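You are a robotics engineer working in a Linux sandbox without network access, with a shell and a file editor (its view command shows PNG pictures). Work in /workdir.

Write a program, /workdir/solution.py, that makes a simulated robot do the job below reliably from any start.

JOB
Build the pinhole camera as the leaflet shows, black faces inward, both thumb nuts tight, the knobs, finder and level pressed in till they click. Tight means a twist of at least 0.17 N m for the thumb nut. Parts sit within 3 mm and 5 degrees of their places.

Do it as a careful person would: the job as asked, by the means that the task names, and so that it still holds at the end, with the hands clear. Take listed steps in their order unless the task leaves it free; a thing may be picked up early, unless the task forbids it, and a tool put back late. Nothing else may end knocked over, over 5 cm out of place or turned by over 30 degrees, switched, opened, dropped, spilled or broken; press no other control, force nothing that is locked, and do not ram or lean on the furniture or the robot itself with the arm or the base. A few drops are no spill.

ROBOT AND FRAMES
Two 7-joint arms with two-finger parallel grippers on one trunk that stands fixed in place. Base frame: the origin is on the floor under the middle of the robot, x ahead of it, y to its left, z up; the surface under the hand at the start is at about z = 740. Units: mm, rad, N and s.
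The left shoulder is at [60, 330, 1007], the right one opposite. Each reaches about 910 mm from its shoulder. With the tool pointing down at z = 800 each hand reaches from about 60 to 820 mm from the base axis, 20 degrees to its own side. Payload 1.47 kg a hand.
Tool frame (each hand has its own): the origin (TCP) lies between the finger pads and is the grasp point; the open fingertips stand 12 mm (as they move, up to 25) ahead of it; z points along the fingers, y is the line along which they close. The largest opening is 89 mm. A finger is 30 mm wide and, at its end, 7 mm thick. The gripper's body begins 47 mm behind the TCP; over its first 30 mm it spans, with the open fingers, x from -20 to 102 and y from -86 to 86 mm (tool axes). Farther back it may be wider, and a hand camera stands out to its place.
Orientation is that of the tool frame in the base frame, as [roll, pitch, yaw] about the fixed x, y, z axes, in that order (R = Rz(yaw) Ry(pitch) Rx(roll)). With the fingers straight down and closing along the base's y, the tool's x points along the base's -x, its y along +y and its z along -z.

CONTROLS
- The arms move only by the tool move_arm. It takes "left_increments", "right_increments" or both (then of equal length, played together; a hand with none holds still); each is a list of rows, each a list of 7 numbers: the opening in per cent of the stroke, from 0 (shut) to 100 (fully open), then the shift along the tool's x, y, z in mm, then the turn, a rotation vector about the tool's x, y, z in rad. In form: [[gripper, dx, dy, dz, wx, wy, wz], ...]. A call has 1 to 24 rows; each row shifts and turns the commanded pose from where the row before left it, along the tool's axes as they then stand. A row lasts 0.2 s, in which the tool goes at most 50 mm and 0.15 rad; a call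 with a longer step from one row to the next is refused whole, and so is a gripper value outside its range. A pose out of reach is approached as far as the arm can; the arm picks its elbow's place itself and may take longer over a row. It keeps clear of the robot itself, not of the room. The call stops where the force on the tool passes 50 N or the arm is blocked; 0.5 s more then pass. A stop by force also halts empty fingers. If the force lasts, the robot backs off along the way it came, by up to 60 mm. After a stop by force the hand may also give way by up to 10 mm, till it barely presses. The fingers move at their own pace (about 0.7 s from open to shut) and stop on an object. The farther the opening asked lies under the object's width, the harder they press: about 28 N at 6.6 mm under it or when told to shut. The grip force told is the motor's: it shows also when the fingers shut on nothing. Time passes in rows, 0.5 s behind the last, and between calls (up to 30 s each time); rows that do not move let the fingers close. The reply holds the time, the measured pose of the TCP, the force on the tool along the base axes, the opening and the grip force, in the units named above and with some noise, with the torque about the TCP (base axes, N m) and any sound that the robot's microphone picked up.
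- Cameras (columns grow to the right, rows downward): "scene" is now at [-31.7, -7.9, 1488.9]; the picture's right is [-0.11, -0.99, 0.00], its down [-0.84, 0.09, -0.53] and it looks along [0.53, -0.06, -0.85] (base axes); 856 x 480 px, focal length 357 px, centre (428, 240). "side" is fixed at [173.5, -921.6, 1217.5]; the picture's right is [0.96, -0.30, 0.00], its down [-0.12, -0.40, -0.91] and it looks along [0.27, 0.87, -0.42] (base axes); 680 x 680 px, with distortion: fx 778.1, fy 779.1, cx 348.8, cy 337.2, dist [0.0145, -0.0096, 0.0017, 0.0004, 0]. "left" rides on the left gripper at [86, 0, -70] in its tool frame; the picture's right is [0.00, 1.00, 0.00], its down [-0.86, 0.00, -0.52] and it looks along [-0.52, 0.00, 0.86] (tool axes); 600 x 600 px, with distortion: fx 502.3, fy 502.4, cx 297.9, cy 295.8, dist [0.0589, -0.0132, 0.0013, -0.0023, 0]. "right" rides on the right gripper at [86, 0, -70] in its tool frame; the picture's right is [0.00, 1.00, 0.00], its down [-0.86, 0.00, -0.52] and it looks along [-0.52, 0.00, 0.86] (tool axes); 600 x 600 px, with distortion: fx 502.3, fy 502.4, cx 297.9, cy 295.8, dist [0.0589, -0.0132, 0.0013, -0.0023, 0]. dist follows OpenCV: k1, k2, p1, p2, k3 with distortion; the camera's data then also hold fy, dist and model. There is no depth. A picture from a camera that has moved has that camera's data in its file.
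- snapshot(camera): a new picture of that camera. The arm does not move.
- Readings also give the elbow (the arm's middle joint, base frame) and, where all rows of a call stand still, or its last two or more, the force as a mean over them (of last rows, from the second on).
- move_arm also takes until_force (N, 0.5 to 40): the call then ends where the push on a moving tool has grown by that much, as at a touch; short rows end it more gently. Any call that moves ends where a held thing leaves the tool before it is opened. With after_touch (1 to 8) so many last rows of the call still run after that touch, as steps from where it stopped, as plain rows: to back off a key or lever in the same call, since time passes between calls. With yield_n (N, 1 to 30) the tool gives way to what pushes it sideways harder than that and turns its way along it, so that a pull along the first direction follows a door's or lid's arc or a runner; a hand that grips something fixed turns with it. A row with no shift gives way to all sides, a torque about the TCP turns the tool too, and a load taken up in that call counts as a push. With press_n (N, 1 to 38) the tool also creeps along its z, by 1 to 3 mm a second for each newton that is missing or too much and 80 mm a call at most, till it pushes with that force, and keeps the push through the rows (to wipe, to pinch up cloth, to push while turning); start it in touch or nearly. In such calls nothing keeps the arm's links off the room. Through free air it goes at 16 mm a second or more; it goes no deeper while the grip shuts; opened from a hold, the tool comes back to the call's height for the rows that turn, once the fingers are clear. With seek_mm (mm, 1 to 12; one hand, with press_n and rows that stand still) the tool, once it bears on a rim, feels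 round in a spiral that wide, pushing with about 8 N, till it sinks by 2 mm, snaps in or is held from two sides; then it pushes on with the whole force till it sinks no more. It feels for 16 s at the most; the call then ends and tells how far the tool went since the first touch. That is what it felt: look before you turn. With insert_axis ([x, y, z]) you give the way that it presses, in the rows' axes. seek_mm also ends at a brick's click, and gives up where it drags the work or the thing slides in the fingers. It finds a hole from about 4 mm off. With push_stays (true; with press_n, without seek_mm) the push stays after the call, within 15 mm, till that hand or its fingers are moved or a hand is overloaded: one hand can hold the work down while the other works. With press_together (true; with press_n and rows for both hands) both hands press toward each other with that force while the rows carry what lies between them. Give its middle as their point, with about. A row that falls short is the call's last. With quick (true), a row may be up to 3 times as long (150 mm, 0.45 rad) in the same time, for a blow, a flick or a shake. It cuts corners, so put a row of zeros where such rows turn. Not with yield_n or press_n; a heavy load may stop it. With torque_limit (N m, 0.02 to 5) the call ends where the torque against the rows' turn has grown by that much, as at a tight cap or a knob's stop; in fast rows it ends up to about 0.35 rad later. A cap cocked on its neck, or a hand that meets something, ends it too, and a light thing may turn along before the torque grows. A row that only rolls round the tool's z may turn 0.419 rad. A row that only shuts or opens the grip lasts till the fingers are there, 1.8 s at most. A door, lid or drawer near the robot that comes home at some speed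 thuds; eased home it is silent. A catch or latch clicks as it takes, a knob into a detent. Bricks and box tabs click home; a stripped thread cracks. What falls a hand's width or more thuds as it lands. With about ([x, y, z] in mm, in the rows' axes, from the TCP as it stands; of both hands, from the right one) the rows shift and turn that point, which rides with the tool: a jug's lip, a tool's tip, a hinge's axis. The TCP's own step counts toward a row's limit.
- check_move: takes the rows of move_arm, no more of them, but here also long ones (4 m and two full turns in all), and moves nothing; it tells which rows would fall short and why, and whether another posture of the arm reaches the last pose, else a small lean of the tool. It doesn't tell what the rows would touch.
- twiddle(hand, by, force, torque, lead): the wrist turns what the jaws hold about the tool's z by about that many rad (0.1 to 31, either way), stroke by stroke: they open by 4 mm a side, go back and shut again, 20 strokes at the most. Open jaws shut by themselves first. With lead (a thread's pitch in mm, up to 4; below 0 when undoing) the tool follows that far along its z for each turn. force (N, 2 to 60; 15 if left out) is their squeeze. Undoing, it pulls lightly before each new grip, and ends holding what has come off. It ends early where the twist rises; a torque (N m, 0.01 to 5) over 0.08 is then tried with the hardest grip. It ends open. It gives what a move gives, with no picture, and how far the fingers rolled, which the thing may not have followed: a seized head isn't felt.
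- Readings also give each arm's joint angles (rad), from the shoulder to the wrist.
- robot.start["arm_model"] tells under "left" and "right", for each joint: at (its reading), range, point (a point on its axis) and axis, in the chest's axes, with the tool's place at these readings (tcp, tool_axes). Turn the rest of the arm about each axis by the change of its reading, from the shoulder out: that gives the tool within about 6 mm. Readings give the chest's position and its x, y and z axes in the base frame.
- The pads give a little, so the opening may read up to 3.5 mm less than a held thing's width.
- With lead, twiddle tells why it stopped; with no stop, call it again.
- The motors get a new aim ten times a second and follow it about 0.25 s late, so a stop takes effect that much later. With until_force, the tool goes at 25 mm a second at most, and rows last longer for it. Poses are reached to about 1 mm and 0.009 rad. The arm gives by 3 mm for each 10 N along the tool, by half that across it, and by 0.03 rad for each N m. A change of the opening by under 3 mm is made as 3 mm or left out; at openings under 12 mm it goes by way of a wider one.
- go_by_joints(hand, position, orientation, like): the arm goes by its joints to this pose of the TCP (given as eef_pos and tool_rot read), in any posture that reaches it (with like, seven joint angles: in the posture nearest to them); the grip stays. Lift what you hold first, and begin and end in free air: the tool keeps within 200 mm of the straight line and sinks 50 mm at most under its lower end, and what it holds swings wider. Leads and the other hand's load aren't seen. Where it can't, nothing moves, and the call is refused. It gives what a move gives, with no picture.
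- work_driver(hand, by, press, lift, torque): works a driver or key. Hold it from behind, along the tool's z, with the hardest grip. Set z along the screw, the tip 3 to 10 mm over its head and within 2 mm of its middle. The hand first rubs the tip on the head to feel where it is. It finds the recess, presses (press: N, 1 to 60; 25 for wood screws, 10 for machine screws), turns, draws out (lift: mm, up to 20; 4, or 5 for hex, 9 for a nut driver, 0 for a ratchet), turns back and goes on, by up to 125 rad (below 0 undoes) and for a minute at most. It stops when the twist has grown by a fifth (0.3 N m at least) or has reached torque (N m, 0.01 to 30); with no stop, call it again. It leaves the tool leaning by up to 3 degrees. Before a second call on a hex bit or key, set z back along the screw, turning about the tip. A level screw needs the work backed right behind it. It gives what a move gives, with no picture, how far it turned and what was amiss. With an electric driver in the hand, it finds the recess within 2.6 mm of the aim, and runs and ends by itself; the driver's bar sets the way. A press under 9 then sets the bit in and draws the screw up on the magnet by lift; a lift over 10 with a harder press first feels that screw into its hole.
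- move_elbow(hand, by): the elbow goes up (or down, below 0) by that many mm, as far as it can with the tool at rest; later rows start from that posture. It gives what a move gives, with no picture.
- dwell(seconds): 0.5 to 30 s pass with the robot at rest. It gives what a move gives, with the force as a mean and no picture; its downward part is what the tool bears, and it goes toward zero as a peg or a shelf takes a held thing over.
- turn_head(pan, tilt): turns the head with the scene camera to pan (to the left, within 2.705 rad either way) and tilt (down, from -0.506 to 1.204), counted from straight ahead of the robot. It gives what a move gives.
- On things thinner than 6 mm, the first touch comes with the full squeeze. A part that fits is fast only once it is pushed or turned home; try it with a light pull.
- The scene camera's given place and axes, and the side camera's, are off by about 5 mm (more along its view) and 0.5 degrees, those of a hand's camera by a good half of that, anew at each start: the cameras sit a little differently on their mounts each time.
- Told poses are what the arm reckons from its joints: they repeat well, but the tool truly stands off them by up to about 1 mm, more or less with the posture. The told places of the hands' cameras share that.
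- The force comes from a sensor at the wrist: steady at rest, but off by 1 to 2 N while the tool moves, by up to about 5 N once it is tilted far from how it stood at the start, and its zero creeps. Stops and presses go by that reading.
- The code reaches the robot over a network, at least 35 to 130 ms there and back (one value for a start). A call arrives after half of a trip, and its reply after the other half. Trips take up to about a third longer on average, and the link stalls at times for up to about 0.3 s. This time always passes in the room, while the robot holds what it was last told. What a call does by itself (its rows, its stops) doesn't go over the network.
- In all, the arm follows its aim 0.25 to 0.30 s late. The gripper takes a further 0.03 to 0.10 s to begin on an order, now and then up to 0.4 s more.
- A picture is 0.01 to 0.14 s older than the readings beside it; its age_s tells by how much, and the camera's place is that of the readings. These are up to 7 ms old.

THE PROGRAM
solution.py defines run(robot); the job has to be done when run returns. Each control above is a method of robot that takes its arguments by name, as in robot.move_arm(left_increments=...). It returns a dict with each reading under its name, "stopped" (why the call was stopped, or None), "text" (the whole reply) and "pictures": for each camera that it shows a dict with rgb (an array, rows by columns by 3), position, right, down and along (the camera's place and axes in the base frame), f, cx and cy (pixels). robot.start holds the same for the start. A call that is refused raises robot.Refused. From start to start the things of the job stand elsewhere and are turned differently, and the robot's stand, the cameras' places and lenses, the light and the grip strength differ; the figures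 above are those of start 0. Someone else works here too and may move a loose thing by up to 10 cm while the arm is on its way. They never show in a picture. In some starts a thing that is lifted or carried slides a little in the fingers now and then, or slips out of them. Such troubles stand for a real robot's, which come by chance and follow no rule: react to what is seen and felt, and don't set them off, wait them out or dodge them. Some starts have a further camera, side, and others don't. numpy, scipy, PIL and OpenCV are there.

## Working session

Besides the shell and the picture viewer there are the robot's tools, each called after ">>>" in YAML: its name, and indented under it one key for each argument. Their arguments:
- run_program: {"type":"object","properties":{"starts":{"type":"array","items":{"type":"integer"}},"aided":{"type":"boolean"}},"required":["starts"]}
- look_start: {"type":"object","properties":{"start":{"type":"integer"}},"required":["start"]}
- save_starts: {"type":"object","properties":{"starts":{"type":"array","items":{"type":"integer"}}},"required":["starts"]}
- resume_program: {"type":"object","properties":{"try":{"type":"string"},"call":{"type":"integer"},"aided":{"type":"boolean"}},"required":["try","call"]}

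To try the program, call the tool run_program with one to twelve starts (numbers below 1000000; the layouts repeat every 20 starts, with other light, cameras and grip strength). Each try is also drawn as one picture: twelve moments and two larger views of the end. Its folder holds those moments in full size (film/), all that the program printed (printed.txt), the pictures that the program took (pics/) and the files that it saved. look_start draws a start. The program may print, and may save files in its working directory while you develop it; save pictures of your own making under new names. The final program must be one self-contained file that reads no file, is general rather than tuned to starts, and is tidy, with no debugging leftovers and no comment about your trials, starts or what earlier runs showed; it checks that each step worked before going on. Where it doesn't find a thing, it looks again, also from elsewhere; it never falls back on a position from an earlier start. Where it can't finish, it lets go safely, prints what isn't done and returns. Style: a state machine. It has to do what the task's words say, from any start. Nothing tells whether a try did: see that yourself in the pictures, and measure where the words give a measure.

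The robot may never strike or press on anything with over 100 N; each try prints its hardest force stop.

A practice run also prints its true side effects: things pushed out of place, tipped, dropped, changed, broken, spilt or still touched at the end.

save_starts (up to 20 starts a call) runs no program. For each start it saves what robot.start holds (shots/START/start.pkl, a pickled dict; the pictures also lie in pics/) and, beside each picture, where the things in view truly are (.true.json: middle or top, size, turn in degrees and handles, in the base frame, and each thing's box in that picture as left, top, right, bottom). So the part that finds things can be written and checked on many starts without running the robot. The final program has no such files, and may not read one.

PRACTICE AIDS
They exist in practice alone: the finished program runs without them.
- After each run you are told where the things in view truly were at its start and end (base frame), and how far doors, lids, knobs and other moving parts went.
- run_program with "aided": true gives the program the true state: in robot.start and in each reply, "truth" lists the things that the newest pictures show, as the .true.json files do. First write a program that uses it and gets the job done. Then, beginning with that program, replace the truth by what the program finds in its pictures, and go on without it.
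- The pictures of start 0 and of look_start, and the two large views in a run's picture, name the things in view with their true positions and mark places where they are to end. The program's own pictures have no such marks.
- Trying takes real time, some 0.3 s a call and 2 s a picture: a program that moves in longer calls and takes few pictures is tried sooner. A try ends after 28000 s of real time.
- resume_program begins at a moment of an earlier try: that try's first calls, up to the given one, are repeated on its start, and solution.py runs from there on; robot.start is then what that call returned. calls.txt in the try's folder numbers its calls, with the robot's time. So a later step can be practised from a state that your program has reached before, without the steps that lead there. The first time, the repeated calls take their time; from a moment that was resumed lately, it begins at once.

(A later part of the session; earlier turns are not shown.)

```bash
cd /workdir/dev; cat p08_bench.py
```

```text
# ---------------------------------------------------------------- what is on the table

LARGE = ("front panel", "end block", "film roll")
SMALL = ("finder", "level", "thumb nut", "knob")
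THIN = ("pinhole plate", "shutter")
PLAIN = ("baffle", "pinhole plate")
CUT = ("window panel", "pinhole plate")
FOUND, SURE, CLEAR = 0.65, 0.9, 1.15


def level(T):
    """A pose set flat on the table."""
    return pose((T[0, 3], T[1, 3], TABLE), rot((0, 0, yaw_of(T))))


def nearer_way(T, model):
    """A pose, or the same turned end for end, whichever is more like another."""
    return min((T, T @ turn(z=math.pi)), key=lambda way: apart(way, model)[1])


def loaded(holder):
    """A holder together with the parts that are always in it."""
    parts = [(KINDS[name].shape, slot) for name, slot in SLOTS[holder.name] if name not in LARGE]
    return Kind(holder.name, joined([(holder.shape, np.eye(4))] + parts), "pine")


@functools.lru_cache(maxsize=8)
def assembled(steps, with_base=True):
    """The parts of some steps on their seats, as one shape in the base's frame."""
    parts = [(KINDS[STEPS[step][0]].shape, STEPS[step][1]) for step in steps]
    return joined([(KINDS["base"].shape, np.eye(4))] * with_base + parts)


def spun_like(kind, T, model):
    """A round part's pose T, spun about its axis to be most like another."""
    if kind.spin:
        return T
    x = T[:3, :3].T @ model[:3, 0]
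    return T @ turn(z=math.atan2(x[1], x[0]))


class Thing:
    """A thing at its pose. It is slotted if it stands in a holder, and sure if a close look has shown it well."""

    def __init__(self, kind, T):
        self.kind, self.T, self.slotted, self.sure = kind, T, False, False

    @property
    def solid(self):
        return self.kind.shape, self.T

    @property
    def middle(self):
        return apply(self.T, self.kind.shape.middle)


class Bench:
    """The table, the loose things on it and the camera as far as it is built."""

    def __init__(self):
        self.table, self.things, self.clutter, self.built = None, [], [], []
        self.mistakes = []

    @property
    def base(self):
        return self.named("base")[0]

    def build(self, step):
        """Notes that a step is done: from now on its part belongs to the base."""
        self.built.append(step)
        self.base.kind = Kind("base", assembled(tuple(self.built)), "walnut black pine")

    def named(self, *names):
        return [thing for thing in self.things if thing.kind.name in names]

    def holder_of(self, thing):
        return min(self.named(*SLOTS), key=lambda holder: norm(holder.middle - thing.middle))

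    def neighbours(self, thing):
        """The loose parts next to a thing."""
        return [other for other in self.things if other is not thing and other.kind.jaws and not other.slotted
                and other.kind.shape.distance(apply(inv(other.T), thing.middle)[None])[0] < 75]

    def solids(self, *without):
        return [thing.solid for thing in self.things if thing not in without] + self.clutter

    def floor(self, places, without=()):
        """The height of the table, a holder or the camera's top at places (x, y)."""
        z = np.full(np.shape(places)[:-1], TABLE)
        tops = [(holder.T, holder.kind.shape.boxes[0, 1]) for holder in self.named(*SLOTS) if holder not in without]
        if self.named("base") and self.base not in without:
            closed = any(STEPS[step][0] == "top plate" for step in self.built)
            tops.append((self.base.T, (90, 28, LID) if closed else (90, 40, DECK)))
        for T, top in tops:
            z = z + top[2] * (np.abs((places - T[:2, 3]) @ T[:2, :2]) < top[:2]).all(-1)
        return z

    def is_open(self, point):
        """Whether a point lies over the table and not within what is built already."""
        shape, T = self.base.solid
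        return margin_in(self.table, point[:2]) > 3 and shape.distance(apply(inv(T), point)[None])[0] > -1

    def read(self, view, *without):
        return Reading(view, self.table, self.solids(*without))

    def finds(self, kind, readings, places, keep=3, without=(), fallen=False):
        """What is found of a kind at places, the best first. A thing that has fallen may lean any way."""
        found, floor, others = [], functools.partial(self.floor, without=without), self.solids(*without)
        for place in places:
            near = [r for r in readings if r.view.within(r.view.project(place), -kind.shape.radius)]
            if near:
                starts = search(kind, near, place, floor, keep)
                if kind.name in SMALL and len(readings) == 1 and not without:
                    starts += search_edges(kind, near[0].view, place, floor(place[:2]),
                                           near_to(others, kind.shape, pose(place)))
                found.append(best_of([Find(kind, T, near, others, odd=odd) for T, odd in starts]))
                if fallen and found[-1].merit < 1.4 and kind.name not in SMALL:
                    find = leaning_find(kind, search_freely(kind.shape, near, place, 6), near, others)
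                    if find:
                        find.merit -= 0.2
                        found.append(find)
        distinct = []
        for find in sorted(found, key=lambda find: -find.merit):
            room = np.sort(kind.shape.hi - kind.shape.lo)[1] * 0.7
            if find.merit > FOUND and all(norm(find.middle - other.middle) > room for other in distinct):
                distinct.append(find)
        return distinct

    def add(self, kind, T, readings):
        """Adds a thing. One that stands in line with one of its slots is taken to be in it."""
        thing = Thing(kind, T)
        for holder in self.named(*SLOTS):
            for name, slot in SLOTS[holder.kind.name]:
                off = inv(holder.T @ slot) @ T
                if (name == kind.name and abs(off[2, 2]) > 0.99 and norm(off[:2, 3]) < 15
                        and (abs(off[0, 0]) > 0.9 or not kind.spin)):
                    thing.T, thing.slotted = holder.T @ slot, True
        self.things.append(thing)
        for reading in readings:
            reading.cover(*thing.solid, grow=1.0)
        return thing

    def forget(self, thing):
        """Drops a thing that may have been a mistake."""
        self.things.remove(thing)
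        self.mistakes.append((thing.kind, thing.middle))

    def missing(self, name):
        wanted = sum(part == name for step, (part, _) in enumerate(STEPS) if step not in self.built)
        return (wanted if KINDS[name].jaws else 1) - len(self.named(name))

    def seek(self, name, readings, least=FOUND, fallen=False):
        """Adds the things of a kind that aren't known yet, as far as the readings show them."""
        kind, count = KINDS[name], self.missing(name)
        if count > 0:
            sought = loaded(kind) if name in SLOTS else kind
            places = seeds(kind, readings, count + 3 + len(self.mistakes), self.floor)
            if fallen:
                places += [place for place in seeds(kind, readings, 3, self.floor, list(set(kind.shape.paints)))
                           if all(norm(place - other) > 8 for other in places)]
            finds = self.finds(sought, readings, places, fallen=fallen)
            if kind.jaws:
                finds = [find for find in finds if find.evidence > 0 and self.is_open(find.middle)]
            for find in finds:
                find.merit -= 2 * max((0.85 if fallen else 0.6) - find.in_view(readings), 0)
                find.merit -= 0.35 * sum(kind is other and norm(find.middle - place) < 25
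                                         for other, place in self.mistakes)
                find.merit -= 0.7 * any(shape.distance(apply(inv(T), find.middle)[None])[0] < 12
                                        for shape, T in self.clutter)
            for find in sorted(finds, key=lambda find: -find.merit)[:count]:
                if find.merit > least:
                    note("seek", name, find.middle, find.T[2, 2], find.merit, find.purity, find.support)  #D
                    thing = self.add(kind, find.T, readings)
                    if name in SLOTS:
                        self.unpack(thing, readings)

    def seek_leaflet(self, readings):
        """Adds the leaflet, which faces the robot, by its outline in the last reading."""
        kind, view = KINDS["leaflet"], readings[-1].view
        starts = [pose((x, y, TABLE + 1), rot((yaw - QUARTER) * UP) @ kind.rests[0])
                  for x, y, _ in seeds(kind, readings, 3, self.floor) for yaw in np.linspace(-0.24, 0.24, 7)]
        tried = [snapped(kind.shape, T, view, 160, count=55) for T in starts]
        finds = [Find(kind, T, readings) for _, T in sorted(tried, key=lambda item: -item[0])[:4]]
        for find in sorted(finds, key=lambda find: -find.merit)[:1]:
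            note("seek leaflet", find.T[:3, 3], yaw_of(find.T), find.merit, find.purity, find.support)  #D
            if find.merit > FOUND:
                self.add(kind, find.T, readings)
                self.add(PROP, level(find.T), readings)

    def refind(self, thing, views, thorough):
        """Finds a known thing again in close views; if thorough, however it lies and is turned.
        A thin plate may lean in its slot: it is then given as the fingers will set it upright."""
        kind, shape, others, view = thing.kind, thing.kind.shape, self.solids(thing), views[0]
        readings, near = [self.read(each, thing) for each in views], near_to(others, shape, thing.T)
        middle = thing.middle + nudge(shape, thing.T, readings[0], 8, 9)
        middle = view.on_level(view.project(middle), thing.middle[2])
        play = {"roll": 0.025, "spin": 0.04} if thing.slotted and kind.name in THIN else {}
        finds = [Find(kind, T, readings, others, **play) for T in (thing.T, snap(shape, thing.T, view, 10, near))]
        finds.append(Find(kind, pose(middle - thing.middle) @ thing.T, readings, others, odd=True, **play))
        if thorough and not thing.slotted:
            finds += self.finds(kind, readings, [middle], 10, (thing,))
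        best = best_of(finds)
        if thorough and kind.name in SMALL:
            centre = apply(best.T, shape.centroid)
            best = best_of([best] + [Find(kind, T, readings, others, odd)
                                     for T, odd in search_edges(kind, view, centre, self.floor(centre[:2]), near)])
        if thorough and best.support < 0.75 and not thing.slotted:
            sight = (view.eye - best.middle) / (view.eye - best.middle)[2]
            starts = [finds[-1].T] + [pose(lift * sight) @ best.T for lift in (0, 9, 18)]
            if kind.name not in SMALL:
                starts += list(search_freely(shape, readings, middle, 8))
            leaning = leaning_find(kind, starts, readings, others) or best
            note("leaning", best.support, leaning.support, apart(best.T, leaning.T))  #D
            best = leaning if leaning.support > best.support + 0.12 and leaning.merit > best.merit else best
        leans = best.leans
        cut = thorough and kind.name in CUT and abs(best.T[2, 2]) < 0.5
        if kind.name in PLAIN or cut:
            best.T = best.T if best.T[:3, 2] @ thing.T[:3, 2] > 0 else kind.upended(best.T)
            if cut:
                lead = sum(cut_below(shape, best.T, each) for each in views)
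                note("cut corners", lead)  #D
                best.T, best.clear = best.T if lead > -0.2 else kind.upended(best.T), abs(lead) > 0.45
        elif thorough and (kind.spin == 1 or abs(best.T[2, 2]) < 0.9 and not kind.ends_alike):
            centre = apply(best.T, shape.centroid)
            axis = best.T[:3, np.abs(best.T[2, :3]).argmax()] if kind.spin == 1 else UP
            about = snap(shape, pose(centre, rot(math.pi * axis)) @ pose(-centre) @ best.T, view, 6, near)
            pair = sorted((best, Find(kind, about, readings, others)), key=lambda find: apart(find.T, thing.T)[1])
            best = told_apart(*pair, readings, near)
        if thorough and kind.name == "thumb nut" and abs(best.T[2, 2]) > 0.9:
            if any(boss_up(best.T, each) for each in views) != (best.T[2, 2] < 0):
                best = Find(kind, kind.upended(best.T), readings, others)
        if play:
            best.T = pose(apply(best.T, 9 * UP) - 9 * UP, rot(yaw_of(best.T) * UP))
        best.clear &= len(views) > 1 or not leans
        self.doubt = best  #D
        sure = best.merit > SURE and best.evidence > 2 or best.support > (0.38 if thing.slotted else 0.7)
        return best if sure else None

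    def unpack(self, holder, readings):
        """Adds the parts in a holder's slots."""
        slots = [(KINDS[name], slot) for name, slot in SLOTS[holder.kind.name]]
        holder.T = max((level(holder.T), level(holder.T) @ turn(z=math.pi)), key=lambda T: sum(
            total_score(kind.shape, [T @ slot], readings)[0, 0] for kind, slot in slots))
        for kind, slot in slots:
            find = Find(kind, holder.T @ slot, readings, [holder.solid])
            if kind.name not in LARGE or find.purity > -0.3 and find.support > 0.45:
                self.add(kind, holder.T @ slot, readings)

    def survey(self, views, head, names):
        """Reads pictures from above, and one from the head, for the leaflet and the kinds named."""
        readings = [Reading(view) for view in views + [head]]
        if self.table is None:
            self.table = table_outline(readings)
        for reading in readings:
            reading.keep_to(self.table)
            for shape, T in self.solids():
                reading.cover(shape, T, grow=1.0)
        if not self.named("leaflet"):
            self.seek_leaflet(readings)
        if names == SMALL:
            self.mark_clutter(readings)
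        for name in names:
            known = len(self.things)
            self.seek(name, readings[:-1])
            for thing in self.things[known:]:
                readings[-1].cover(*thing.solid, grow=10.0)

    def mark_clutter(self, readings):
        """Marks large things that aren't of the kit. The head, which also sees the arms, is asked
        only about places that the hands haven't seen."""
        for reading in readings:
            for place, radius in clutter_in(reading):
                spot = np.array([[*place, TABLE + 5]])
                seen = reading is readings[-1] and any(other.view.sees(spot)[0] for other in readings[:-1])
                if not seen and all(shape.distance(apply(inv(T), spot))[0] > 25 for shape, T in self.solids()):
                    shape = Shape([cyl(2 * min(radius, 60), (0, 100), "print")], step=30)
                    self.clutter.append((shape, shift(*place, TABLE)))
        for reading, solid in itertools.product(readings, self.clutter):
            reading.cover(*solid)
```

```bash
cd /workdir/dev; cat p05_find.py; cat /tmp/g9.py; cat /tmp/f1.py; cat ls.sh; ls /workdir; ls /workdir/runs | tail -20
```

```text
# ---------------------------------------------------------------- finding things by colour

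#COLOURS
LEVELS, STRAY, VOID = 64, 0.4, -1


def hues(linear, mat):
    """Log ratios of red and blue to green, and log brightness, all against the mat's colour."""
    logs = np.log(linear / mat + 0.05)
    return np.stack([logs[..., 0] - logs[..., 1], logs[..., 2] - logs[..., 1], logs[..., 1]], -1)


def mat_colour(rgb):
    pixels = LINEAR[rgb[::4, ::4]].reshape(-1, 3)
    r, g, b = pixels.T
    green = (g > 1.25 * r) & (g > 1.05 * b) & (g > 0.02)
    return np.median(pixels[green], 0) if green.sum() > 200 else np.array([0.10, 0.17, 0.11])


class Reading:
    """A view read by its colours, against a backdrop of the table and the things already known."""

    def __init__(self, view, table=None, solids=()):
        self.view = view
        r, g, b = (view.rgb.astype(np.int32) * LEVELS >> 8).transpose(2, 0, 1)
        cells = (r * LEVELS + g) * LEVELS + b
        present = np.bincount(cells.ravel(), minlength=LEVELS ** 3) > 0
        self.cells = (np.cumsum(present) - 1).astype(np.uint16)[cells]
        colours = (np.column_stack(np.unravel_index(np.flatnonzero(present), (LEVELS,) * 3)) + 0.5) / LEVELS
        features = hues(colours ** 2.2, mat_colour(view.rgb))[:, None]
        self.odds = np.zeros((len(colours), len(PAINT)), np.float32)
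        for name, blobs in COLOURS.items():
            share, middle, spread = np.hsplit(np.array(blobs), (1, 4))
            density = np.exp(-0.5 * (((features - middle) / spread) ** 2).sum(2)) / spread.prod(1)
            self.odds[:, PAINT[name]] = density @ share[:, 0] / STRAY
        rows, columns = np.mgrid[0:view.size[1]:2, 0:view.size[0]:2]
        self.rays = view.rays(np.stack([columns, rows], -1)).astype(np.float32)
        self.depth = (TABLE - view.eye[2]) / np.minimum(self.rays[..., 2], -1e-3)
        self.ground = (view.eye[:2] + self.rays[..., :2] * self.depth[..., None]).astype(np.float32)
        self.paint = np.zeros(self.depth.shape, np.int8)
        for shape, T in view.blinds:
            self.cover(shape, T, VOID)
        if table is not None:
            self.keep_to(table)
        for shape, T in solids:
            self.cover(shape, T)

    def keep_to(self, table):
        self.paint[(self.paint == PAINT["mat"]) & (margin_in(table, self.ground) < 0)] = VOID

    def cover(self, shape, T, paint=None, grow=0.0):
        """Adds a solid to the backdrop."""
        corners = apply(T, list(itertools.product(*zip(shape.lo - grow, shape.hi + grow))))
        pixels = np.clip(self.view.project(corners) / 2, -4, 1e4)
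        (u0, v0), (u1, v1) = np.maximum(pixels.min(0) - 3, 0).astype(int), pixels.max(0).astype(int) + 5
        for top in range(v0, min(v1, len(self.rays)), 40):
            window = np.s_[top:min(top + 40, v1), u0:u1]
            rays = self.rays[window]
            if rays.size:
                far, paints = shape.cast(apply(inv(T), self.view.eye), rays.reshape(-1, 3) @ T[:3, :3], grow)
                far, paints = far.reshape(rays.shape[:2]), paints.reshape(rays.shape[:2])
                nearer = far < self.depth[window]
                self.depth[window][nearer] = far[nearer]
                paints = np.where(paints == PAINT["print"], VOID, paints)
                self.paint[window][nearer] = paints[nearer] if paint is None else paint

    def shows(self, points):
        u, v = np.clip(self.view.project(points), 0, self.view.size - 1).astype(int).T
        return self.view.sees(points) & (self.paint[v // 2, u // 2] != VOID)

    def _gain(self, cells, paint, behind):
        own, other = self.odds[cells, paint], self.odds[cells, behind]
        return (own - other - 0.5) / (own + other + 1)

    def gains(self, paints):
        """At half size, how much better than the backdrop one of paints explains each pixel."""
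        gain = np.max([self._gain(self.cells[::2, ::2], paint, self.paint) for paint in paints], 0)
        return np.where(self.paint == VOID, 0, gain).astype(np.float32)

    def unexplained(self):
        return (self.odds[self.cells[::2, ::2], self.paint] < 0.3) & (self.paint == PAINT["mat"])

    def vote(self, shape, A, B):
        """In pixels, how much better the colours bear out pose B of a shape than A, where the two differ."""
        corners = self.view.project(np.vstack([apply(T, shape.points) for T in (A, B)]))
        (u0, v0), (u1, v1) = np.clip([corners.min(0) - 3, corners.max(0) + 3], 0, self.view.size - 1).astype(int)
        v, u = np.mgrid[v0:v1 + 1, u0:u1 + 1]
        rays, behind, paints = self.view.rays(np.stack([u, v], -1)).reshape(-1, 3), self.paint[v // 2, u // 2], []
        for T in (A, B):
            far, paint = (a.reshape(u.shape) for a in shape.cast(apply(inv(T), self.view.eye), rays @ T[:3, :3]))
            paints.append(np.where(far < self.depth[v // 2, u // 2], paint, behind))
        differ = (paints[0] != paints[1]) & (behind != VOID)
        differ = cv2.morphologyEx(differ.astype(np.uint8), cv2.MORPH_OPEN, np.ones((4, 4), np.uint8)) > 0
        first, second = (self.odds[self.cells[v, u], paint][differ] for paint in paints)
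        return float(((second - first) / (first + second + 1)).sum())

    def score(self, shape, poses, thin=1, swell=1.0):
        """For each pose of a shape: the gain summed over its picture, and that picture's area.
        Steel counts only where it faces up: elsewhere it mirrors what lies around it."""
        view = self.view
        P, N, paints = (column[::thin] for column in shape.skin)
        P = shape.middle + swell * (P - shape.middle)
        local = inv(view.T) @ poses
        C = (local[:, :3, :3] @ P.T + local[:, :3, 3:]).astype(np.float32)
        eyes = -(local[:, :3, 3:].transpose(0, 2, 1) @ local[:, :3, :3])[:, 0]
        facing = (eyes @ N.T - (N * P).sum(1)) * thin * swell ** 2
        owner, point = np.nonzero((facing > 0) & (C[:, 2] > 20))
        x, y, z = C[owner, :, point].T
        pixels = np.rint(np.stack(view.bend(x / z, y / z), -1) * view.focal + view.centre).astype(int)
        inside = view.within(pixels, 0)
        u, v = np.clip(pixels, 0, view.size - 1).T
        behind = self.paint[v // 2, u // 2]
        counts = inside & (behind != VOID) & (behind != paints[point]) & (z < self.depth[v // 2, u // 2] + 6)
        counts &= (paints[point] != PAINT["steel"]) | ((poses[:, 2, :3] @ unit(N).T)[owner, point] > 0.5)
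        area = counts * facing[owner, point] * view.focal.prod() / z ** 3
        gain = self._gain(self.cells[v, u], paints[point], behind)
        return np.array([np.bincount(owner, weights, len(poses)) for weights in (gain * area, area)])


def margin_in(outline, points):
    """How far inside a convex outline points lie."""
    sides = unit(np.roll(outline, -1, 0) - outline)
    inward = np.column_stack([-sides[:, 1], sides[:, 0]]).astype(np.float32)
    return (points @ inward.T - (outline * inward).sum(1).astype(np.float32)).min(-1)


def table_outline(readings):
    """The convex outline of the mat that the readings show."""
    points = []
    for reading in readings:
        mat = (reading.odds[reading.cells[::2, ::2], PAINT["mat"]] > 20) & (reading.paint != VOID)
        mat = cv2.morphologyEx(mat.astype(np.uint8), cv2.MORPH_OPEN, np.ones((5, 5), np.uint8))
        points.append(reading.ground[(mat > 0) & (np.abs(reading.ground) < 1500).all(2)])
    hull = cv2.convexHull(np.vstack(points))
    return cv2.approxPolyDP(hull, 6, True)[:, 0].astype(float)


def seeds(kind, readings, count, floor, tints=None):
    """The likeliest places for a kind's middle, by its tints or by those given."""
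    found = []
    size = np.sort(kind.shape.hi - kind.shape.lo)
    height = kind.shape.lowest(kind.rests[0]) + kind.rests[0][2] @ kind.shape.middle
    for reading in readings:
        scale = reading.view.focal[0] / 2 / np.median(reading.depth)
        sigma = max(0.8, 0.2 * math.sqrt(size[1] * size[2]) * scale)
        small = min(1.0, 3 / sigma)
        gain = cv2.resize(np.maximum(reading.gains(tints or kind.tints), -0.15), None, fx=small, fy=small,
                          interpolation=cv2.INTER_AREA)
        gain = cv2.GaussianBlur(gain, (0, 0), sigma * small)
        wide = int(3 * sigma * small) | 1
        rows, columns = np.nonzero((gain >= cv2.dilate(gain, np.ones((wide, wide), np.uint8))) & (gain > 0.04))
        pixels = (np.column_stack([columns, rows]) + 0.5) * 2 / small - 1
        cells = tuple(np.minimum(pixels, reading.view.size - 1).T[::-1].astype(int) // 2)
        behind = reading.view.eye + reading.rays[cells] * reading.depth[cells][:, None]
        under = np.minimum(floor(behind[:, :2]), behind[:, 2] + 8)
        found += zip(gain[rows, columns], reading.view.on_level(pixels, np.maximum(under, TABLE) + height))
    chosen = []
    for _, place in sorted(found, key=lambda item: -item[0]):
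        if len(chosen) < count and all(norm(place - other) > 0.7 * size[1] for other in chosen):
            chosen.append(place)
    return chosen


def total_score(shape, poses, readings, thin=1, swell=1.0):
    return sum(reading.score(shape, np.asarray(poses), thin, swell) for reading in readings)


def nudge(shape, T, reading, span=16.0, count=17):
    """The shift across the line of sight that lays a shape best on its colours."""
    steps = np.linspace(-span, span, count)
    grid = np.array(list(itertools.product(steps, steps))) @ reading.view.T[:3, :2].T
    return grid[reading.score(shape, np.array([pose(d) @ T for d in grid]))[0].argmax()]


def search(kind, readings, place, floor, keep):
    """The poses at rest about a place that explain the colours best, each with its oddness."""
    shape, turns, states, rests = kind.shape, [], [], []
    for number, rest in enumerate(kind.rests):
        on_end = abs(rest[2, 2]) > 0.99
        count = 1 if kind.spin == 0 and on_end else 16
        turns.append(pose((0, 0, shape.lowest(rest) + rest[2] @ shape.middle), rest) @ pose(-shape.middle))
        for k in range(count // 2 if kind.spin == 2 and on_end else count):
            states.append((place[0], place[1], 2 * math.pi * k / count))
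            rests.append(number)
    turns, states, rests = np.array(turns), np.array(states), np.array(rests)

    def poses(states, turns):
        T = np.tile(np.eye(4), states.shape[:-1] + (1, 1))
        T[..., 0, 0] = T[..., 1, 1] = np.cos(states[..., 2])
        T[..., 1, 0], T[..., 0, 1] = np.sin(states[..., 2]), -np.sin(states[..., 2])
        T[..., :2, 3], T[..., 2, 3] = states[..., :2], floor(states[..., :2])
        return T @ turns

    moves = np.vstack([np.zeros(3), np.eye(3), -np.eye(3)]) * (0.22 * shape.radius, 0.22 * shape.radius, 0.25)
    for sweep in range(14):
        axes = poses(states, np.eye(4))[:, :3, :3]
        trials = states[:, None] + 0.79 ** sweep * moves @ axes.transpose(0, 2, 1)
        gain = total_score(shape, poses(trials, turns[rests, None]).reshape(-1, 4, 4), readings,
                           5 if sweep < 4 else 3 if sweep < 9 else 1)[0].reshape(len(states), -1)
        states, gain = trials[np.arange(len(states)), gain.argmax(1)], gain.max(1)
        firsts, others = [], []
        for k in np.argsort(0.15 * (rests >= kind.usual) * np.abs(gain) - gain):
            kin = [j for j in firsts + others if rests[j] == rests[k]]
            if all(abs(wrap(states[k, 2] - states[j, 2])) > 0.15 for j in kin):
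                (firsts if len(kin) < keep // 5 else others).append(k)
        chosen = (firsts + others)[:max(keep, int(len(states) * 0.75))]
        states, rests = states[chosen], rests[chosen]
    return list(zip(poses(states, turns[rests]), rests >= kind.usual))[:keep]


def search_freely(shape, readings, place, keep):
    """The poses about a place, however they lean, that explain the colours best."""
    random, view = np.random.default_rng(0), readings[0].view
    size = np.array([0.2 * shape.radius] * 3 + [0.4] * 3)
    turns = Rotation.random(240, random).as_matrix()
    heights = TABLE + np.array([shape.lowest(R) + R[2] @ shape.middle for R in turns]) + random.uniform(0, 25, 240)
    middles = view.on_level(view.project(place), heights)
    for sweep in range(22):
        steps = random.normal(size=(len(turns), 5 + sweep, 6)) * size * 0.88 ** sweep
        steps *= random.random(steps.shape) < 0.5
        steps[:, 0] = 0
        T = np.tile(np.eye(4), steps.shape[:2] + (1, 1))
        swings = Rotation.from_rotvec(steps[..., 3:].reshape(-1, 3)).as_matrix().reshape(T[..., :3, :3].shape)
        T[..., :3, :3], T[..., :3, 3] = turns[:, None] @ swings, middles[:, None] + steps[..., :3]
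        poses = (T @ pose(-shape.middle)).reshape(-1, 4, 4)
        low = (poses[:, 2, :3] @ shape.points[::7].T).min(1) + poses[:, 2, 3] - TABLE
        gain = total_score(shape, poses, readings, 5 if sweep < 6 else 3 if sweep < 15 else 1)[0]
        gain = (gain - 0.1 * np.abs(gain) * np.maximum(np.abs(low - 13) - 14, 0)).reshape(len(T), -1)
        order = np.argsort(-gain.max(1))[:max(keep, int(0.8 * len(T)))]
        T = T[order, gain.argmax(1)[order]]
        turns, middles = T[:, :3, :3], T[:, :3, 3]
    return T @ pose(-shape.middle)


def search_edges(kind, view, place, floor, others):
    """The poses at rest, about the line of sight to a place, that lie best on the edges."""
    shape = kind.shape
    for number, rest in enumerate(kind.rests):
        centre = view.on_level(view.project(place), floor + shape.lowest(rest) + rest[2] @ shape.centroid)
        yaws = np.arange(1 if kind.spin == 0 and abs(rest[2, 2]) > 0.99 else 24) * math.pi / 12
        tried = [snapped(shape, pose(centre, rot(yaw * UP) @ rest) @ pose(-shape.centroid), view, 5, others, count=17)
                 for yaw in yaws]
        for _, T in sorted(tried, key=lambda item: -item[0])[:4]:
            yield T, number >= kind.usual


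class Find:
    """A pose for a kind, refined on the edges, with how well the pictures bear it out. It is clear
    unless the thing would look the same if it were turned round."""

    def __init__(self, kind, T, readings, others=(), odd=False, roll=0.002, pitch=0.002, spin=1.0):
        shape, views = kind.shape, [reading.view for reading in readings]
        loose = max(3.0, 0.05 * shape.radius)
        self.kind, self.odd, self.clear = kind, odd, True
        self.T, self.support, self.evidence = fit(
            shape, T, views, (loose, loose, 0.01 + 20 * pitch, roll, pitch, 2 * spin * loose / shape.radius),
            rot(yaw_of(T) * UP), others=near_to(others, shape, T), reaches=COARSE if loose > 4 else COARSE[1:])
        self.middle = apply(self.T, shape.middle)
        self.gain, self.area = total_score(shape, [self.T], readings)[:, 0]
        gain, area = total_score(shape, [self.T], readings, swell=1.35)[:, 0]
        self.purity = self.gain / max(self.area, 30)
        self.halo = (gain - self.gain) / max(area - self.area, 30)
        self.merit = self.purity + self.support - 0.6 * max(self.halo + 0.4, 0)
        self.leans = pitch > 0.1

    def in_view(self, readings):
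        """The share of the thing that lies before a known backdrop in at least one of the pictures."""
        points = apply(self.T, self.kind.shape.points[::5])
        return np.any([reading.shows(points) for reading in readings], 0).mean()


def leaning_find(kind, starts, readings, others):
    """The best find from some starts if a thing may lean any way, or None if that lies in the table."""
    finds = [Find(kind, T, readings, others, True, roll=0.2, pitch=0.2) for T in starts]
    finds = [find for find in finds if find.T[2, 3] - kind.shape.lowest(find.T[:3, :3]) > TABLE - 2.5]
    return best_of(finds) if finds else None


def near_to(solids, shape, T, within=90.0):
    middle = apply(T, shape.middle)
    return [(other, U) for other, U in solids
            if other.distance(apply(inv(U), middle)[None])[0] < shape.radius + within]


def best_of(finds):
    """Of several readings of one thing, that which explains most."""
    area, evidence = max(find.area for find in finds) + 1, max(max(find.evidence for find in finds), 5)
    return max(finds, key=lambda find: find.gain / area + find.support + 0.25 * find.evidence / evidence
               - 0.1 * find.odd)


def told_apart(first, second, readings, others):
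    """Of two finds that look much alike, that whose own edges and colours, which the other lacks,
    are seen. In a tie it is the first."""
    if abs(first.merit - second.merit) > 0.25:
        return best_of([first, second])
    reach, width = (3, 1.5) if first.kind.spin else (4, 7.0)
    finds, shares = (first, second), [0.0, 0.0]
    for reading in readings:
        tracks = [Track(reading.view, find.kind.shape, find.T, others, reach) for find in finds]
        for k in (0, 1) if all(len(track.P) for track in tracks) else ():
            own = np.linalg.norm(tracks[k].pixels[:, None] - tracks[1 - k].pixels, axis=2).min(1) > reach + 2
            shares[k] += (tracks[k].match(finds[k].T, width)[2][own] - 0.3).sum()
    votes = sum(reading.vote(first.kind.shape, first.T, second.T) for reading in readings)
    note("told apart", shares, second.support - first.support, votes)  #D
    lead = shares[1] - shares[0] + 100 * (second.support - first.support) + votes / 25
    better = second if lead > 1.5 else first
    better.clear = abs(lead) > 4
    return better


def boss_up(T, view):
    """Whether a thumb nut that lies flat shows the shade of its boss on its upper face."""
    face = [[(r * math.cos(a), r * math.sin(a), 14 if T[2, 2] > 0 else 3.3) for r in np.arange(4, 11, 0.5)]
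            for a in np.arange(48) * math.pi / 24]
    pixels = view.project(apply(T, face)).astype(np.float32)
    tones = cv2.remap(view.rgb[..., :2].mean(2), pixels, None, cv2.INTER_LINEAR)
    tones = sum(np.roll(tones, k, 0) for k in range(7)) + 1
    banks = np.minimum(np.maximum.accumulate(tones, 1), np.maximum.accumulate(tones[:, ::-1], 1)[:, ::-1])
    return (tones / banks).min() < 0.8


def cut_below(shape, T, view):
    """How clearly a picture shows a slab's cut corners at its lower end (above 0) or at its upper end."""
    tones, steps, lead = view.rgb @ np.float32([2, 0, -1]), np.arange(-2.5, 2.6, 0.2), 0.0
    sight = unit(apply(inv(T), view.eye) - shape.middle)

    def edge(start, way, along):
        line = view.project(apply(T, start + steps[:, None, None] * way + np.outer((4, 5, 6, 7), along)))
        rise = np.maximum(np.diff(cv2.remap(tones, line.astype(np.float32), None, cv2.INTER_LINEAR).mean(1)), 0)
        return rise ** 2 @ (steps[1:] - 0.1) / (rise @ rise + 1e-6), rise.sum()

    for side, end in grid(BOTH, BOTH) if abs(sight[1]) > 0.5 else ():
        corner = shape.middle + (side, np.sign(sight[1]), end) * (shape.hi - shape.middle)
        a, b = np.array([-side, 0, 0]), -end * UP
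        if view.sees(apply(T, corner + np.array([-3 * (a + b), 7 * a, 7 * b]))).all():
            (first, one), (second, two) = edge(corner, a, b), edge(corner, b, a)
            cut, three = edge(corner + first * a + second * b, a + b, 0 * a)
            lead -= end * np.clip(cut - 0.5, -0.3, 0.3) * (min(one, two, three) > 40)
    return lead


def clutter_in(reading):
    """Round stand-ins for the large things in a picture that nothing known explains."""
    cell, corner = 4.0, np.array([0.0, -1000.0])
    rows, columns = np.mgrid[0:300, 0:500]
    ground = np.dstack([corner[0] + cell * rows, corner[1] + cell * columns, np.full(rows.shape, TABLE)])
    seen = cv2.remap(reading.unexplained().astype(np.uint8),
                     (reading.view.project(ground) / 2).astype(np.float32), None, cv2.INTER_NEAREST)
    large = cv2.morphologyEx(seen, cv2.MORPH_OPEN, cv2.getStructuringElement(cv2.MORPH_ELLIPSE, (11, 11)))
    for outline in cv2.findContours(large, cv2.RETR_EXTERNAL, cv2.CHAIN_APPROX_SIMPLE)[0]:
        (column, row), radius = cv2.minEnclosingCircle(outline)
        yield corner + cell * np.array([row, column]), cell * radius


import sys; sys.path.insert(0,'/tmp')
from f1 import *
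j,b,kind=setup('039_start114',1); print(b.is_open(np.array([306.7,-149.6,786.0])), b.is_open(np.array([358.2,-255.9,745.2])))
for run,step,ns in (('039_start114',1,(6,7,10)),('038_start100',9,(65,)),('038_start101',3,(14,)),('039_start111',9,(58,))):
    for n in ns:
        j,b,kind=setup(run,step); v=gv(run,n)[0]; print(run,n); b.seek(kind.name,[b.read(v)],0.65,True)
import sys; sys.path.insert(0,'/tmp')
from s7 import *
from show import *
exec(open('/workdir/dev/lib0.py').read().split("def overlay")[1].split("def bundle")[0].join(["def overlay",""]))
ims=[]
def tile(v,shape,T,text):
    c=apply(T,shape.middle); u=v.project(c).astype(int); r=int(min(300,max(45,1.3*shape.radius*502/norm(c-v.eye)))); x0,y0=np.clip(u-r,0,600-2*r)
    im=overlay(v,[(shape,T)],(x0,y0,x0+2*r,y0+2*r),300/(2*r)); cv2.putText(im,text,(2,14),0,.5,(255,255,0)); ims.append(im)
def setup(run,step):
    j=ck(run,step); b=j.bench; seat=(b.base.T@STEPS[step][1])[:3,3]
    b.things.remove(min(b.named(j.kind.name),key=lambda t:norm(t.middle-seat))); return j,b,j.kind
CASES=[('038_start101',3,(15,16),(458,192,754)),('038_start101',3,(14,),(458,192,754)),('038_start100',9,(121,122),(542,100,797)),('038_start100',9,(65,),(542,100,790)),('038_start102',18,(126,),(596,185,750))]
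if __name__=='__main__':
  for run,step,ns,place in CASES:
    j,b,kind=setup(run,step); vs=[gv(run,n)[0] for n in ns]; rs=[b.read(v) for v in vs]
    t=time.time(); P=search_freely(kind.shape,rs,np.array(place,float),8); t1=time.time()-t
    fs=[Find(kind,T,rs,b.solids(),True,roll=0.2,pitch=0.2) for T in P]; f=best_of(fs)
    print(run,ns,'t %.1f %.1f'%(t1,time.time()-t),f.middle,f.T[2,:3],'merit %.2f pur %.2f sup %.2f'%(f.merit,f.purity,f.support),np.round([x.merit for x in fs],2))
    for v in vs: tile(v,kind.shape,f.T,run[-3:])
  mont(ims,4,'/workdir/v/a.png')
#!/bin/bash
# ls.sh run step [width]: log of one step, compact
awk -v s="$2" '/^CHECKPOINT/{on=($3==s)} on' /workdir/runs/$1/log.txt | grep -v '^== ' | grep -Ev "${4:-^$}" | sed 's/^STOPPED move_arm stopped in row.*changed by as much.*/stop/; s/^pic v0*\([0-9]*\).*/#\1/; s/^CHECKPOINT/CK/' | cut -c1-${3:-150} | tr '\n' '|'; echo
dev
old8
pics
runs
shots
solution.py
start0
v
038_start104
038_start105
038_start106
038_start76
039_start107
039_start108
039_start109
039_start110
039_start111
039_start112
039_start113
039_start114
040_start115
040_start116
040_start117
040_start118
040_start119
040_start120
040_start121
040_start122
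```

```bash
cd /workdir/dev; X='^(load|loose|base|lead|host|pic v..._(sight|verify)|stop|STOPPED move_arm.*changed)'; ./ls.sh 040_start115 9 130 "$X" | cut -c1-5000; echo; ./ls.sh 040_start116 10 130 "$X" | cut -c1-3000; echo;  ./ls.sh 040_start118 16 130 "$X" | cut -c1-3000; echo; ./ls.sh 040_start120 0 130 "$X" | cut -c1-1500;  ./ls.sh 040_start120 1 130 "$X" | cut -c1-3500; ls /workdir/runs/040_start118 | grep -v pkl
```

```text
CK step 9 window panel call 309|inspect window panel moved [-0.4 0.1 0.0] 0.17 zz 1.00 merit 1.67 0.78 0.88 -0.82|#50|plan window panel  left 1.60 tip [0.0 0.0 49.0] tilts 0.15 0.00 gap 22 early 0.00|approach window panel moved [0.2 -0.0 0.0] 0.14 zz 1.00 merit 1.96 0.99 0.97 -0.49|#51|gap 6.00 6 [0.1 0.0 -0.1]|DEVDROP window panel [545.1 195.2 919.8]|TROUBLE carry dropped on purpose|seek window panel [542.2 221.4 796.9] 1.00 1.38 0.48 0.90|#52|inspect window panel moved [-0.3 0.3 0.0] 0.13 zz 1.00 merit 1.74 0.92 0.82 -0.89|#53|DEVDRAG|shoved left -1.50 -1.77 0.00 [24.7 24.7 0.0] [6.4 7.0 0.0] [0.7 1.3 2.9]|leaning 0.55 0.87 (13.33 0.23)|cut corners 0.05|inspect window panel moved [8.6 -4.8 -26.8] 78.35 zz 0.23 merit 1.52 0.64 0.87 -0.98|#54|leaning 0.14 0.79 (25.39 1.31)|cut corners 0.32|inspect window panel moved [8.0 -5.1 -24.1] 74.68 zz 0.30 merit 1.27 0.49 0.79 -0.83|#55|leaning 0.28 0.73 (2.31 0.30)|cut corners 0.41|inspect window panel moved [8.1 -5.1 -23.4] 74.67 zz 0.30 merit 1.47 0.73 0.73 -0.99|#56|leaning 0.12 0.73 (24.14 1.30)|cut corners 0.45|inspect window panel moved [8.1 -5.0 -23.0] 74.59 zz 0.30 merit 1.45 0.72 0.73 -0.99|#57|shoved left 1 1.07 0.00 [9.1 33.8 0.0] [9.3 33.4 0.0] [0.4 -0.3 -0.3]|leaning 0.64 0.73 (0.63 0.03)|cut corners -0.13|inspect window panel NOT FOUND [-9.4 -10.5 -9.0] 18.30 zz 0.00 merit 0.82 0.18 0.64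 -0.67|#58|leaning 0.53 0.75 (1.85 0.02)|cut corners 0.73|inspect window panel moved [-9.8 -10.2 -10.4] 17.78 zz 0.01 merit 0.96 0.21 0.75 -0.74|#59|TROUBLE shove no way to take the window panel|#60|#61|#62|#63|#64|#65|#66|TROUBLE search no window panel is found|#67|#68|#69|#70|#71|#72|#73|seek window panel [554.1 292.5 823.7] -0.11 0.99 0.76 0.43|leaning 0.18 0.40 (89.67 2.87)|inspect window panel NOT FOUND [-20.9 10.2 -27.9] 166.88 zz 0.81 merit 0.79 0.38 0.40 -0.88|#74|leaning 0.14 0.19 (5.75 0.06)|cut corners 0.29|inspect window panel NOT FOUND [-1.1 -0.4 0.0] 2.69 zz -0.11 merit 0.46 0.32 0.14 -0.92|#75|TROUBLE inspect the window panel isn't where it was seen|#76|#77|#78|#79|#80|#81|#82|TROUBLE search no window panel is found|

CK step 10 pinhole plate call 318|plan pinhole plate  left 4.42 tip [0.0 0.0 56.7] tilts 0.00 0.00 gap 18.50 early 16.00|approach pinhole plate moved [-0.3 0.3 0.0] 0.86 zz 1.00 merit 1.32 0.80 0.77 0.02|#49|gap 2.80 2.50 [-0.7 0.4 -0.4]|DEVDROP pinhole plate [507.8 9.3 920.3]|SOUND heard thud|TROUBLE carry dropped on purpose|#50|#51|seek pinhole plate [499.5 -52.2 788.3] 1.00 1.49 0.89 0.60|#52|leaning 0.39 0.96 (36.03 1.92)|inspect pinhole plate moved [20.5 20.6 -18.9] 94.16 zz 0.83 merit 1.74 0.78 0.96 -0.67|#53|leaning 0.34 0.55 (20.61 3.10)|inspect pinhole plate NOT FOUND [3.0 -2.4 -2.0] 177.49 zz 0.99 merit 0.79 0.23 0.55 -0.58|#54|TROUBLE inspect the pinhole plate isn't where it was seen|#55|#56|#57|#58|#59|#60|#61|seek pinhole plate [501.4 -52.1 774.8] -0.99 1.10 0.88 0.77|leaning 0.53 0.76 (18.89 3.12)|inspect pinhole plate moved [1.5 -1.4 18.2] 176.48 zz -0.98 merit 1.08 0.72 0.76 0.28|#62|leaning 0.54 0.71 (69.99 3.14)|inspect pinhole plate moved [-1.4 0.7 -1.1] 2.52 zz -0.99 merit 1.47 0.76 0.71 -0.61|#63|DEVDRAG|TROUBLE shove no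 way to take the pinhole plate|leaning 0.60 0.61 (66.91 3.14)|inspect pinhole plate moved [0.1 0.1 0.0] 0.05 zz -0.99 merit 1.37 0.77 0.60 -0.80|#64|leaning 0.62 0.64 (67.94 3.14)|inspect pinhole plate moved [0.6 0.2 0.0] 0.04 zz -0.99 merit 1.11 0.48 0.62 -0.80|#65|TROUBLE shove no way to take the pinhole plate|#66|#67|#68|#69|#70|#71|#72|seek pinhole plate [501.3 -52.1 773.2] -1.00 0.73 0.86 0.76|leaning 0.54 0.74 (19.48 3.12)|inspect pinhole plate moved [1.8 -0.2 18.9] 176.88 zz -0.98 merit 1.04 0.76 0.74 0.35|#73|leaning 0.55 0.69 (68.47 3.09)|inspect pinhole plate moved [-1.3 0.9 0.4] 179.49 zz -0.99 merit 1.45 0.76 0.69 -0.66|#74|TROUBLE shove no way to take the pinhole plate|leaning 0.60 0.62 (60.87 3.13)|inspect pinhole plate moved [0.1 0.0 -0.0] 0.31 zz -0.99 merit 1.39 0.80 0.60 -0.79|#75|leaning 0.60 0.61 (67.82 3.14)|inspect pinhole plate moved [0.4 0.1 0.0] 0.31 zz -0.99 merit 1.08 0.48 0.60 -0.75|#76|TROUBLE shove no way to take the pinhole plate|

CK step 16 level call 904|leaning 0.73 0.75 (0.99 0.04)|inspect level moved [-0.3 1.5 -0.0] 36.16 zz 1.00 merit 1.62 0.88 0.73 -0.48|#136|plan level  right 3.70 tip [6.0 0.0 1.0] tilts 0.02 0.00 gap 35 early 1.00|approach level moved [-0.2 -0.3 0.0] 0.13 zz 1.00 merit 1.51 0.83 0.70 -0.38|#137|gap 18.70 19 [-0.1 0.3 0.5]|DEVDROP level [463.4 -137.6 885.8]|SOUND heard thud|TROUBLE carry dropped on purpose|#138|#139|#140|#141|#142|#143|#144|seek level [433.3 -123.4 749.1] -1.00 0.76 0.65 0.36|leaning 0.58 0.60 (2.40 0.09)|told apart (10.94 -2.33) -0.10 -138.97|inspect level moved [-0.6 1.0 0.3] 96.31 zz 0.00 merit 0.93 0.78 0.58 0.32|#145|leaning 0.65 0.67 (0.47 0.16)|told apart (10.60 -2.26) -0.18 -124.91|inspect level NOT FOUND [0.0 0.8 0.4] 96.09 zz -0.00 merit 0.84 0.35 0.65 -0.15|#146|TROUBLE inspect the level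 isn't where it was seen|#147|#148|#149|#150|#151|#152|#153|TROUBLE search no level is found|#154|#155|#156|#157|#158|#159|#160|TROUBLE search no level is found|#161|#162|#163|#164|#165|#166|#167|TROUBLE search no level is found|#168|#169|#170|#171|#172|#173|#174|TROUBLE search no level is found|#175|#176|#177|#178|#179|#180|#181|TROUBLE search no level is found|#182|#183|#184|#185|#186|#187|#188|TROUBLE search no level is found|#189|#190|#191|#192|#193|#194|#195|seek level [431.5 -125.0 748.5] 0.79 0.80 0.75 0.60|leaning 0.60 0.69 (1.40 0.03)|told apart (-1.42 10.53) 0.12 157.87|inspect level moved [1.5 2.3 0.9] 112.25 zz 0.00 merit 1.03 0.81 0.60 0.23|#196|leaning 0.62 0.65 (0.63 0.15)|told apart (0.36 10.14) 0.19 138.40|inspect level moved [2.0 2.4 1.0] 110.51 zz -0.00 merit 1.00 0.58 0.62 -0.06|#197|TROUBLE shove no way to take the level|

CK step 0 roller call 46|plan roller  right 1.49 tip [0.0 0.0 43.0] tilts 0.00 0.00 gap 26.50 early 0.00|approach roller moved [-0.5 2.1 0.0] 4.27 zz 1.00 merit 1.56 0.98 0.58 -2.34|#1|gap 9.90 10.50 [0.6 0.5 -0.4]|aligned [0.3 -0.1] [0.1 -0.1 0.1]|lowered 0.12 [0.5 -0.5] [-1.3 -1.0 4.3]|verify [-0.5 0.0 0.1] [0.0 0.0 0.0] 0.80 19.14|
CK step 1 roller call 67|plan roller  right 1.50 tip [0.0 0.0 43.0] tilts 0.00 0.00 gap 26.50 early 0.00|approach roller moved [-0.7 1.7 0.0] 2.81 zz 1.00 merit 1.58 0.98 0.59 -2.56|#5|gap 10.50 10.50 [-0.2 -0.1 -0.3]|STOPPED move_arm stopped in row 9 (right hand): the held thing left the tool; the commanded pose is now the measured one|SOUND heard thud|TROUBLE carry the part has slipped out of the fingers|seek roller [308.3 -128.7 745.2] 0.00 1.48 0.79 0.93|#6|leaning 0.05 0.25 (21.30 0.68)|inspect roller NOT FOUND [20.7 -18.6 1.0] 38.93 zz 0.05 merit 0.35 0.11 0.25 -0.58|#7|leaning 0.05 0.19 (60.75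 2.89)|inspect roller NOT FOUND [23.8 -8.6 22.7] 166.19 zz -0.81 merit -0.04 -0.03 0.19 -0.06|#8|TROUBLE inspect the roller isn't where it was seen|seek roller [331.8 -156.6 745.2] 0.00 1.22 0.48 0.74|#9|inspect roller moved [-2.9 3.7 0.0] 11.52 zz -0.00 merit 0.10 -0.70 0.80 -0.55|#10|leaning 0.50 1.00 (65.16 3.13)|inspect roller moved [9.2 -4.6 34.9] 175.52 zz -0.75 merit 0.73 -0.25 1.00 -0.36|#11|inspect end block moved [-1.5 1.5 -0.0] 0.27 zz 1.00 merit 1.78 0.89 0.90 -0.99|#12|leaning 0.64 0.64 (0.21 0.03)|inspect finder moved [-2.4 -3.7 -7.0] 161.87 zz 0.00 merit 1.36 0.72 0.64 -1.11|#13|leaning 0.62 0.63 (0.35 0.02)|told apart (-9.18 1.54) 0.15 630.46|inspect finder moved [-2.2 -3.7 -7.1] 161.74 zz 0.00 merit 1.43 0.81 0.62 -0.83|#14|inspect thumb nut moved [-1.2 1.3 -0.0] 1.46 zz 1.00 merit 1.58 0.76 0.82 -1.05|#15|leaning 0.69 0.76 (2.54 0.03)|inspect knob moved [-0.9 1.7 0.0] 1.93 zz -0.00 merit 1.63 0.94 0.69 -0.96|#16|TROUBLE shove no way to take the roller|#17|#18|#19|#20|#21|seek roller [537.0 335.6 748.9] 0.00 1.49 0.95 0.95|#22|inspect roller moved [-1.6 0.4 0.0] 0.09 zz 0.00 merit 1.17 0.94 0.90 0.73|#23|leaning 0.45 0.72 (2.01 0.00)|inspect roller moved [-0.2 0.4 -2.0] 0.13 zz 0.00 merit 0.09 -0.52 0.72 -0.22|#24|TROUBLE shove no way to take the roller|#25|#26|#27|seek roller [389.7 149.2 788.6] -0.94 1.42 0.99 0.63|#28|leaning 0.28 0.98 (79.65 1.55)|inspect roller moved [-13.4 15.3 -40.7] 85.70 zz 0.11 merit 1.50 0.76 0.98 0.01|#29|leaning 0.17 0.22 (1.59 0.07)|inspect roller NOT FOUND [-0.6 -4.6 0.0] 13.10 zz -0.94 merit 0.88 0.70 0.17 -1.85|#30|TROUBLE inspect the roller isn't where it was seen|seek roller [392.4 140.2 784.8] -0.97 1.29 0.99 0.85|#31|leaning 0.30 0.53 (69.63 1.92)|inspect roller NOT FOUND [-16.1 -9.9 -34.8] 107.88 zz 0.03 merit 1.36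 0.91 0.53 -0.26|#32|leaning 0.26 0.52 (84.32 1.58)|inspect roller NOT FOUND [-22.4 -3.4 -39.1] 89.01 zz 0.01 merit 0.49 0.20 0.52 -0.03|#33|TROUBLE inspect the roller isn't where it was seen|#34|seek roller [377.8 161.7 745.3] -0.00 1.19 0.92 0.97|#35|inspect roller moved [1.9 -2.7 0.0] 0.10 zz -0.00 merit 0.27 -0.56 0.83 -0.51|#36|leaning 0.54 0.79 (2.13 0.01)|inspect roller moved [2.5 -2.3 -1.8] 0.33 zz 0.01 merit 0.03 -0.76 0.79 -0.66|#37|TROUBLE shove no way to take the roller|
calls.txt
film
film.png
log.txt
pics
printed.txt
solution.py
```

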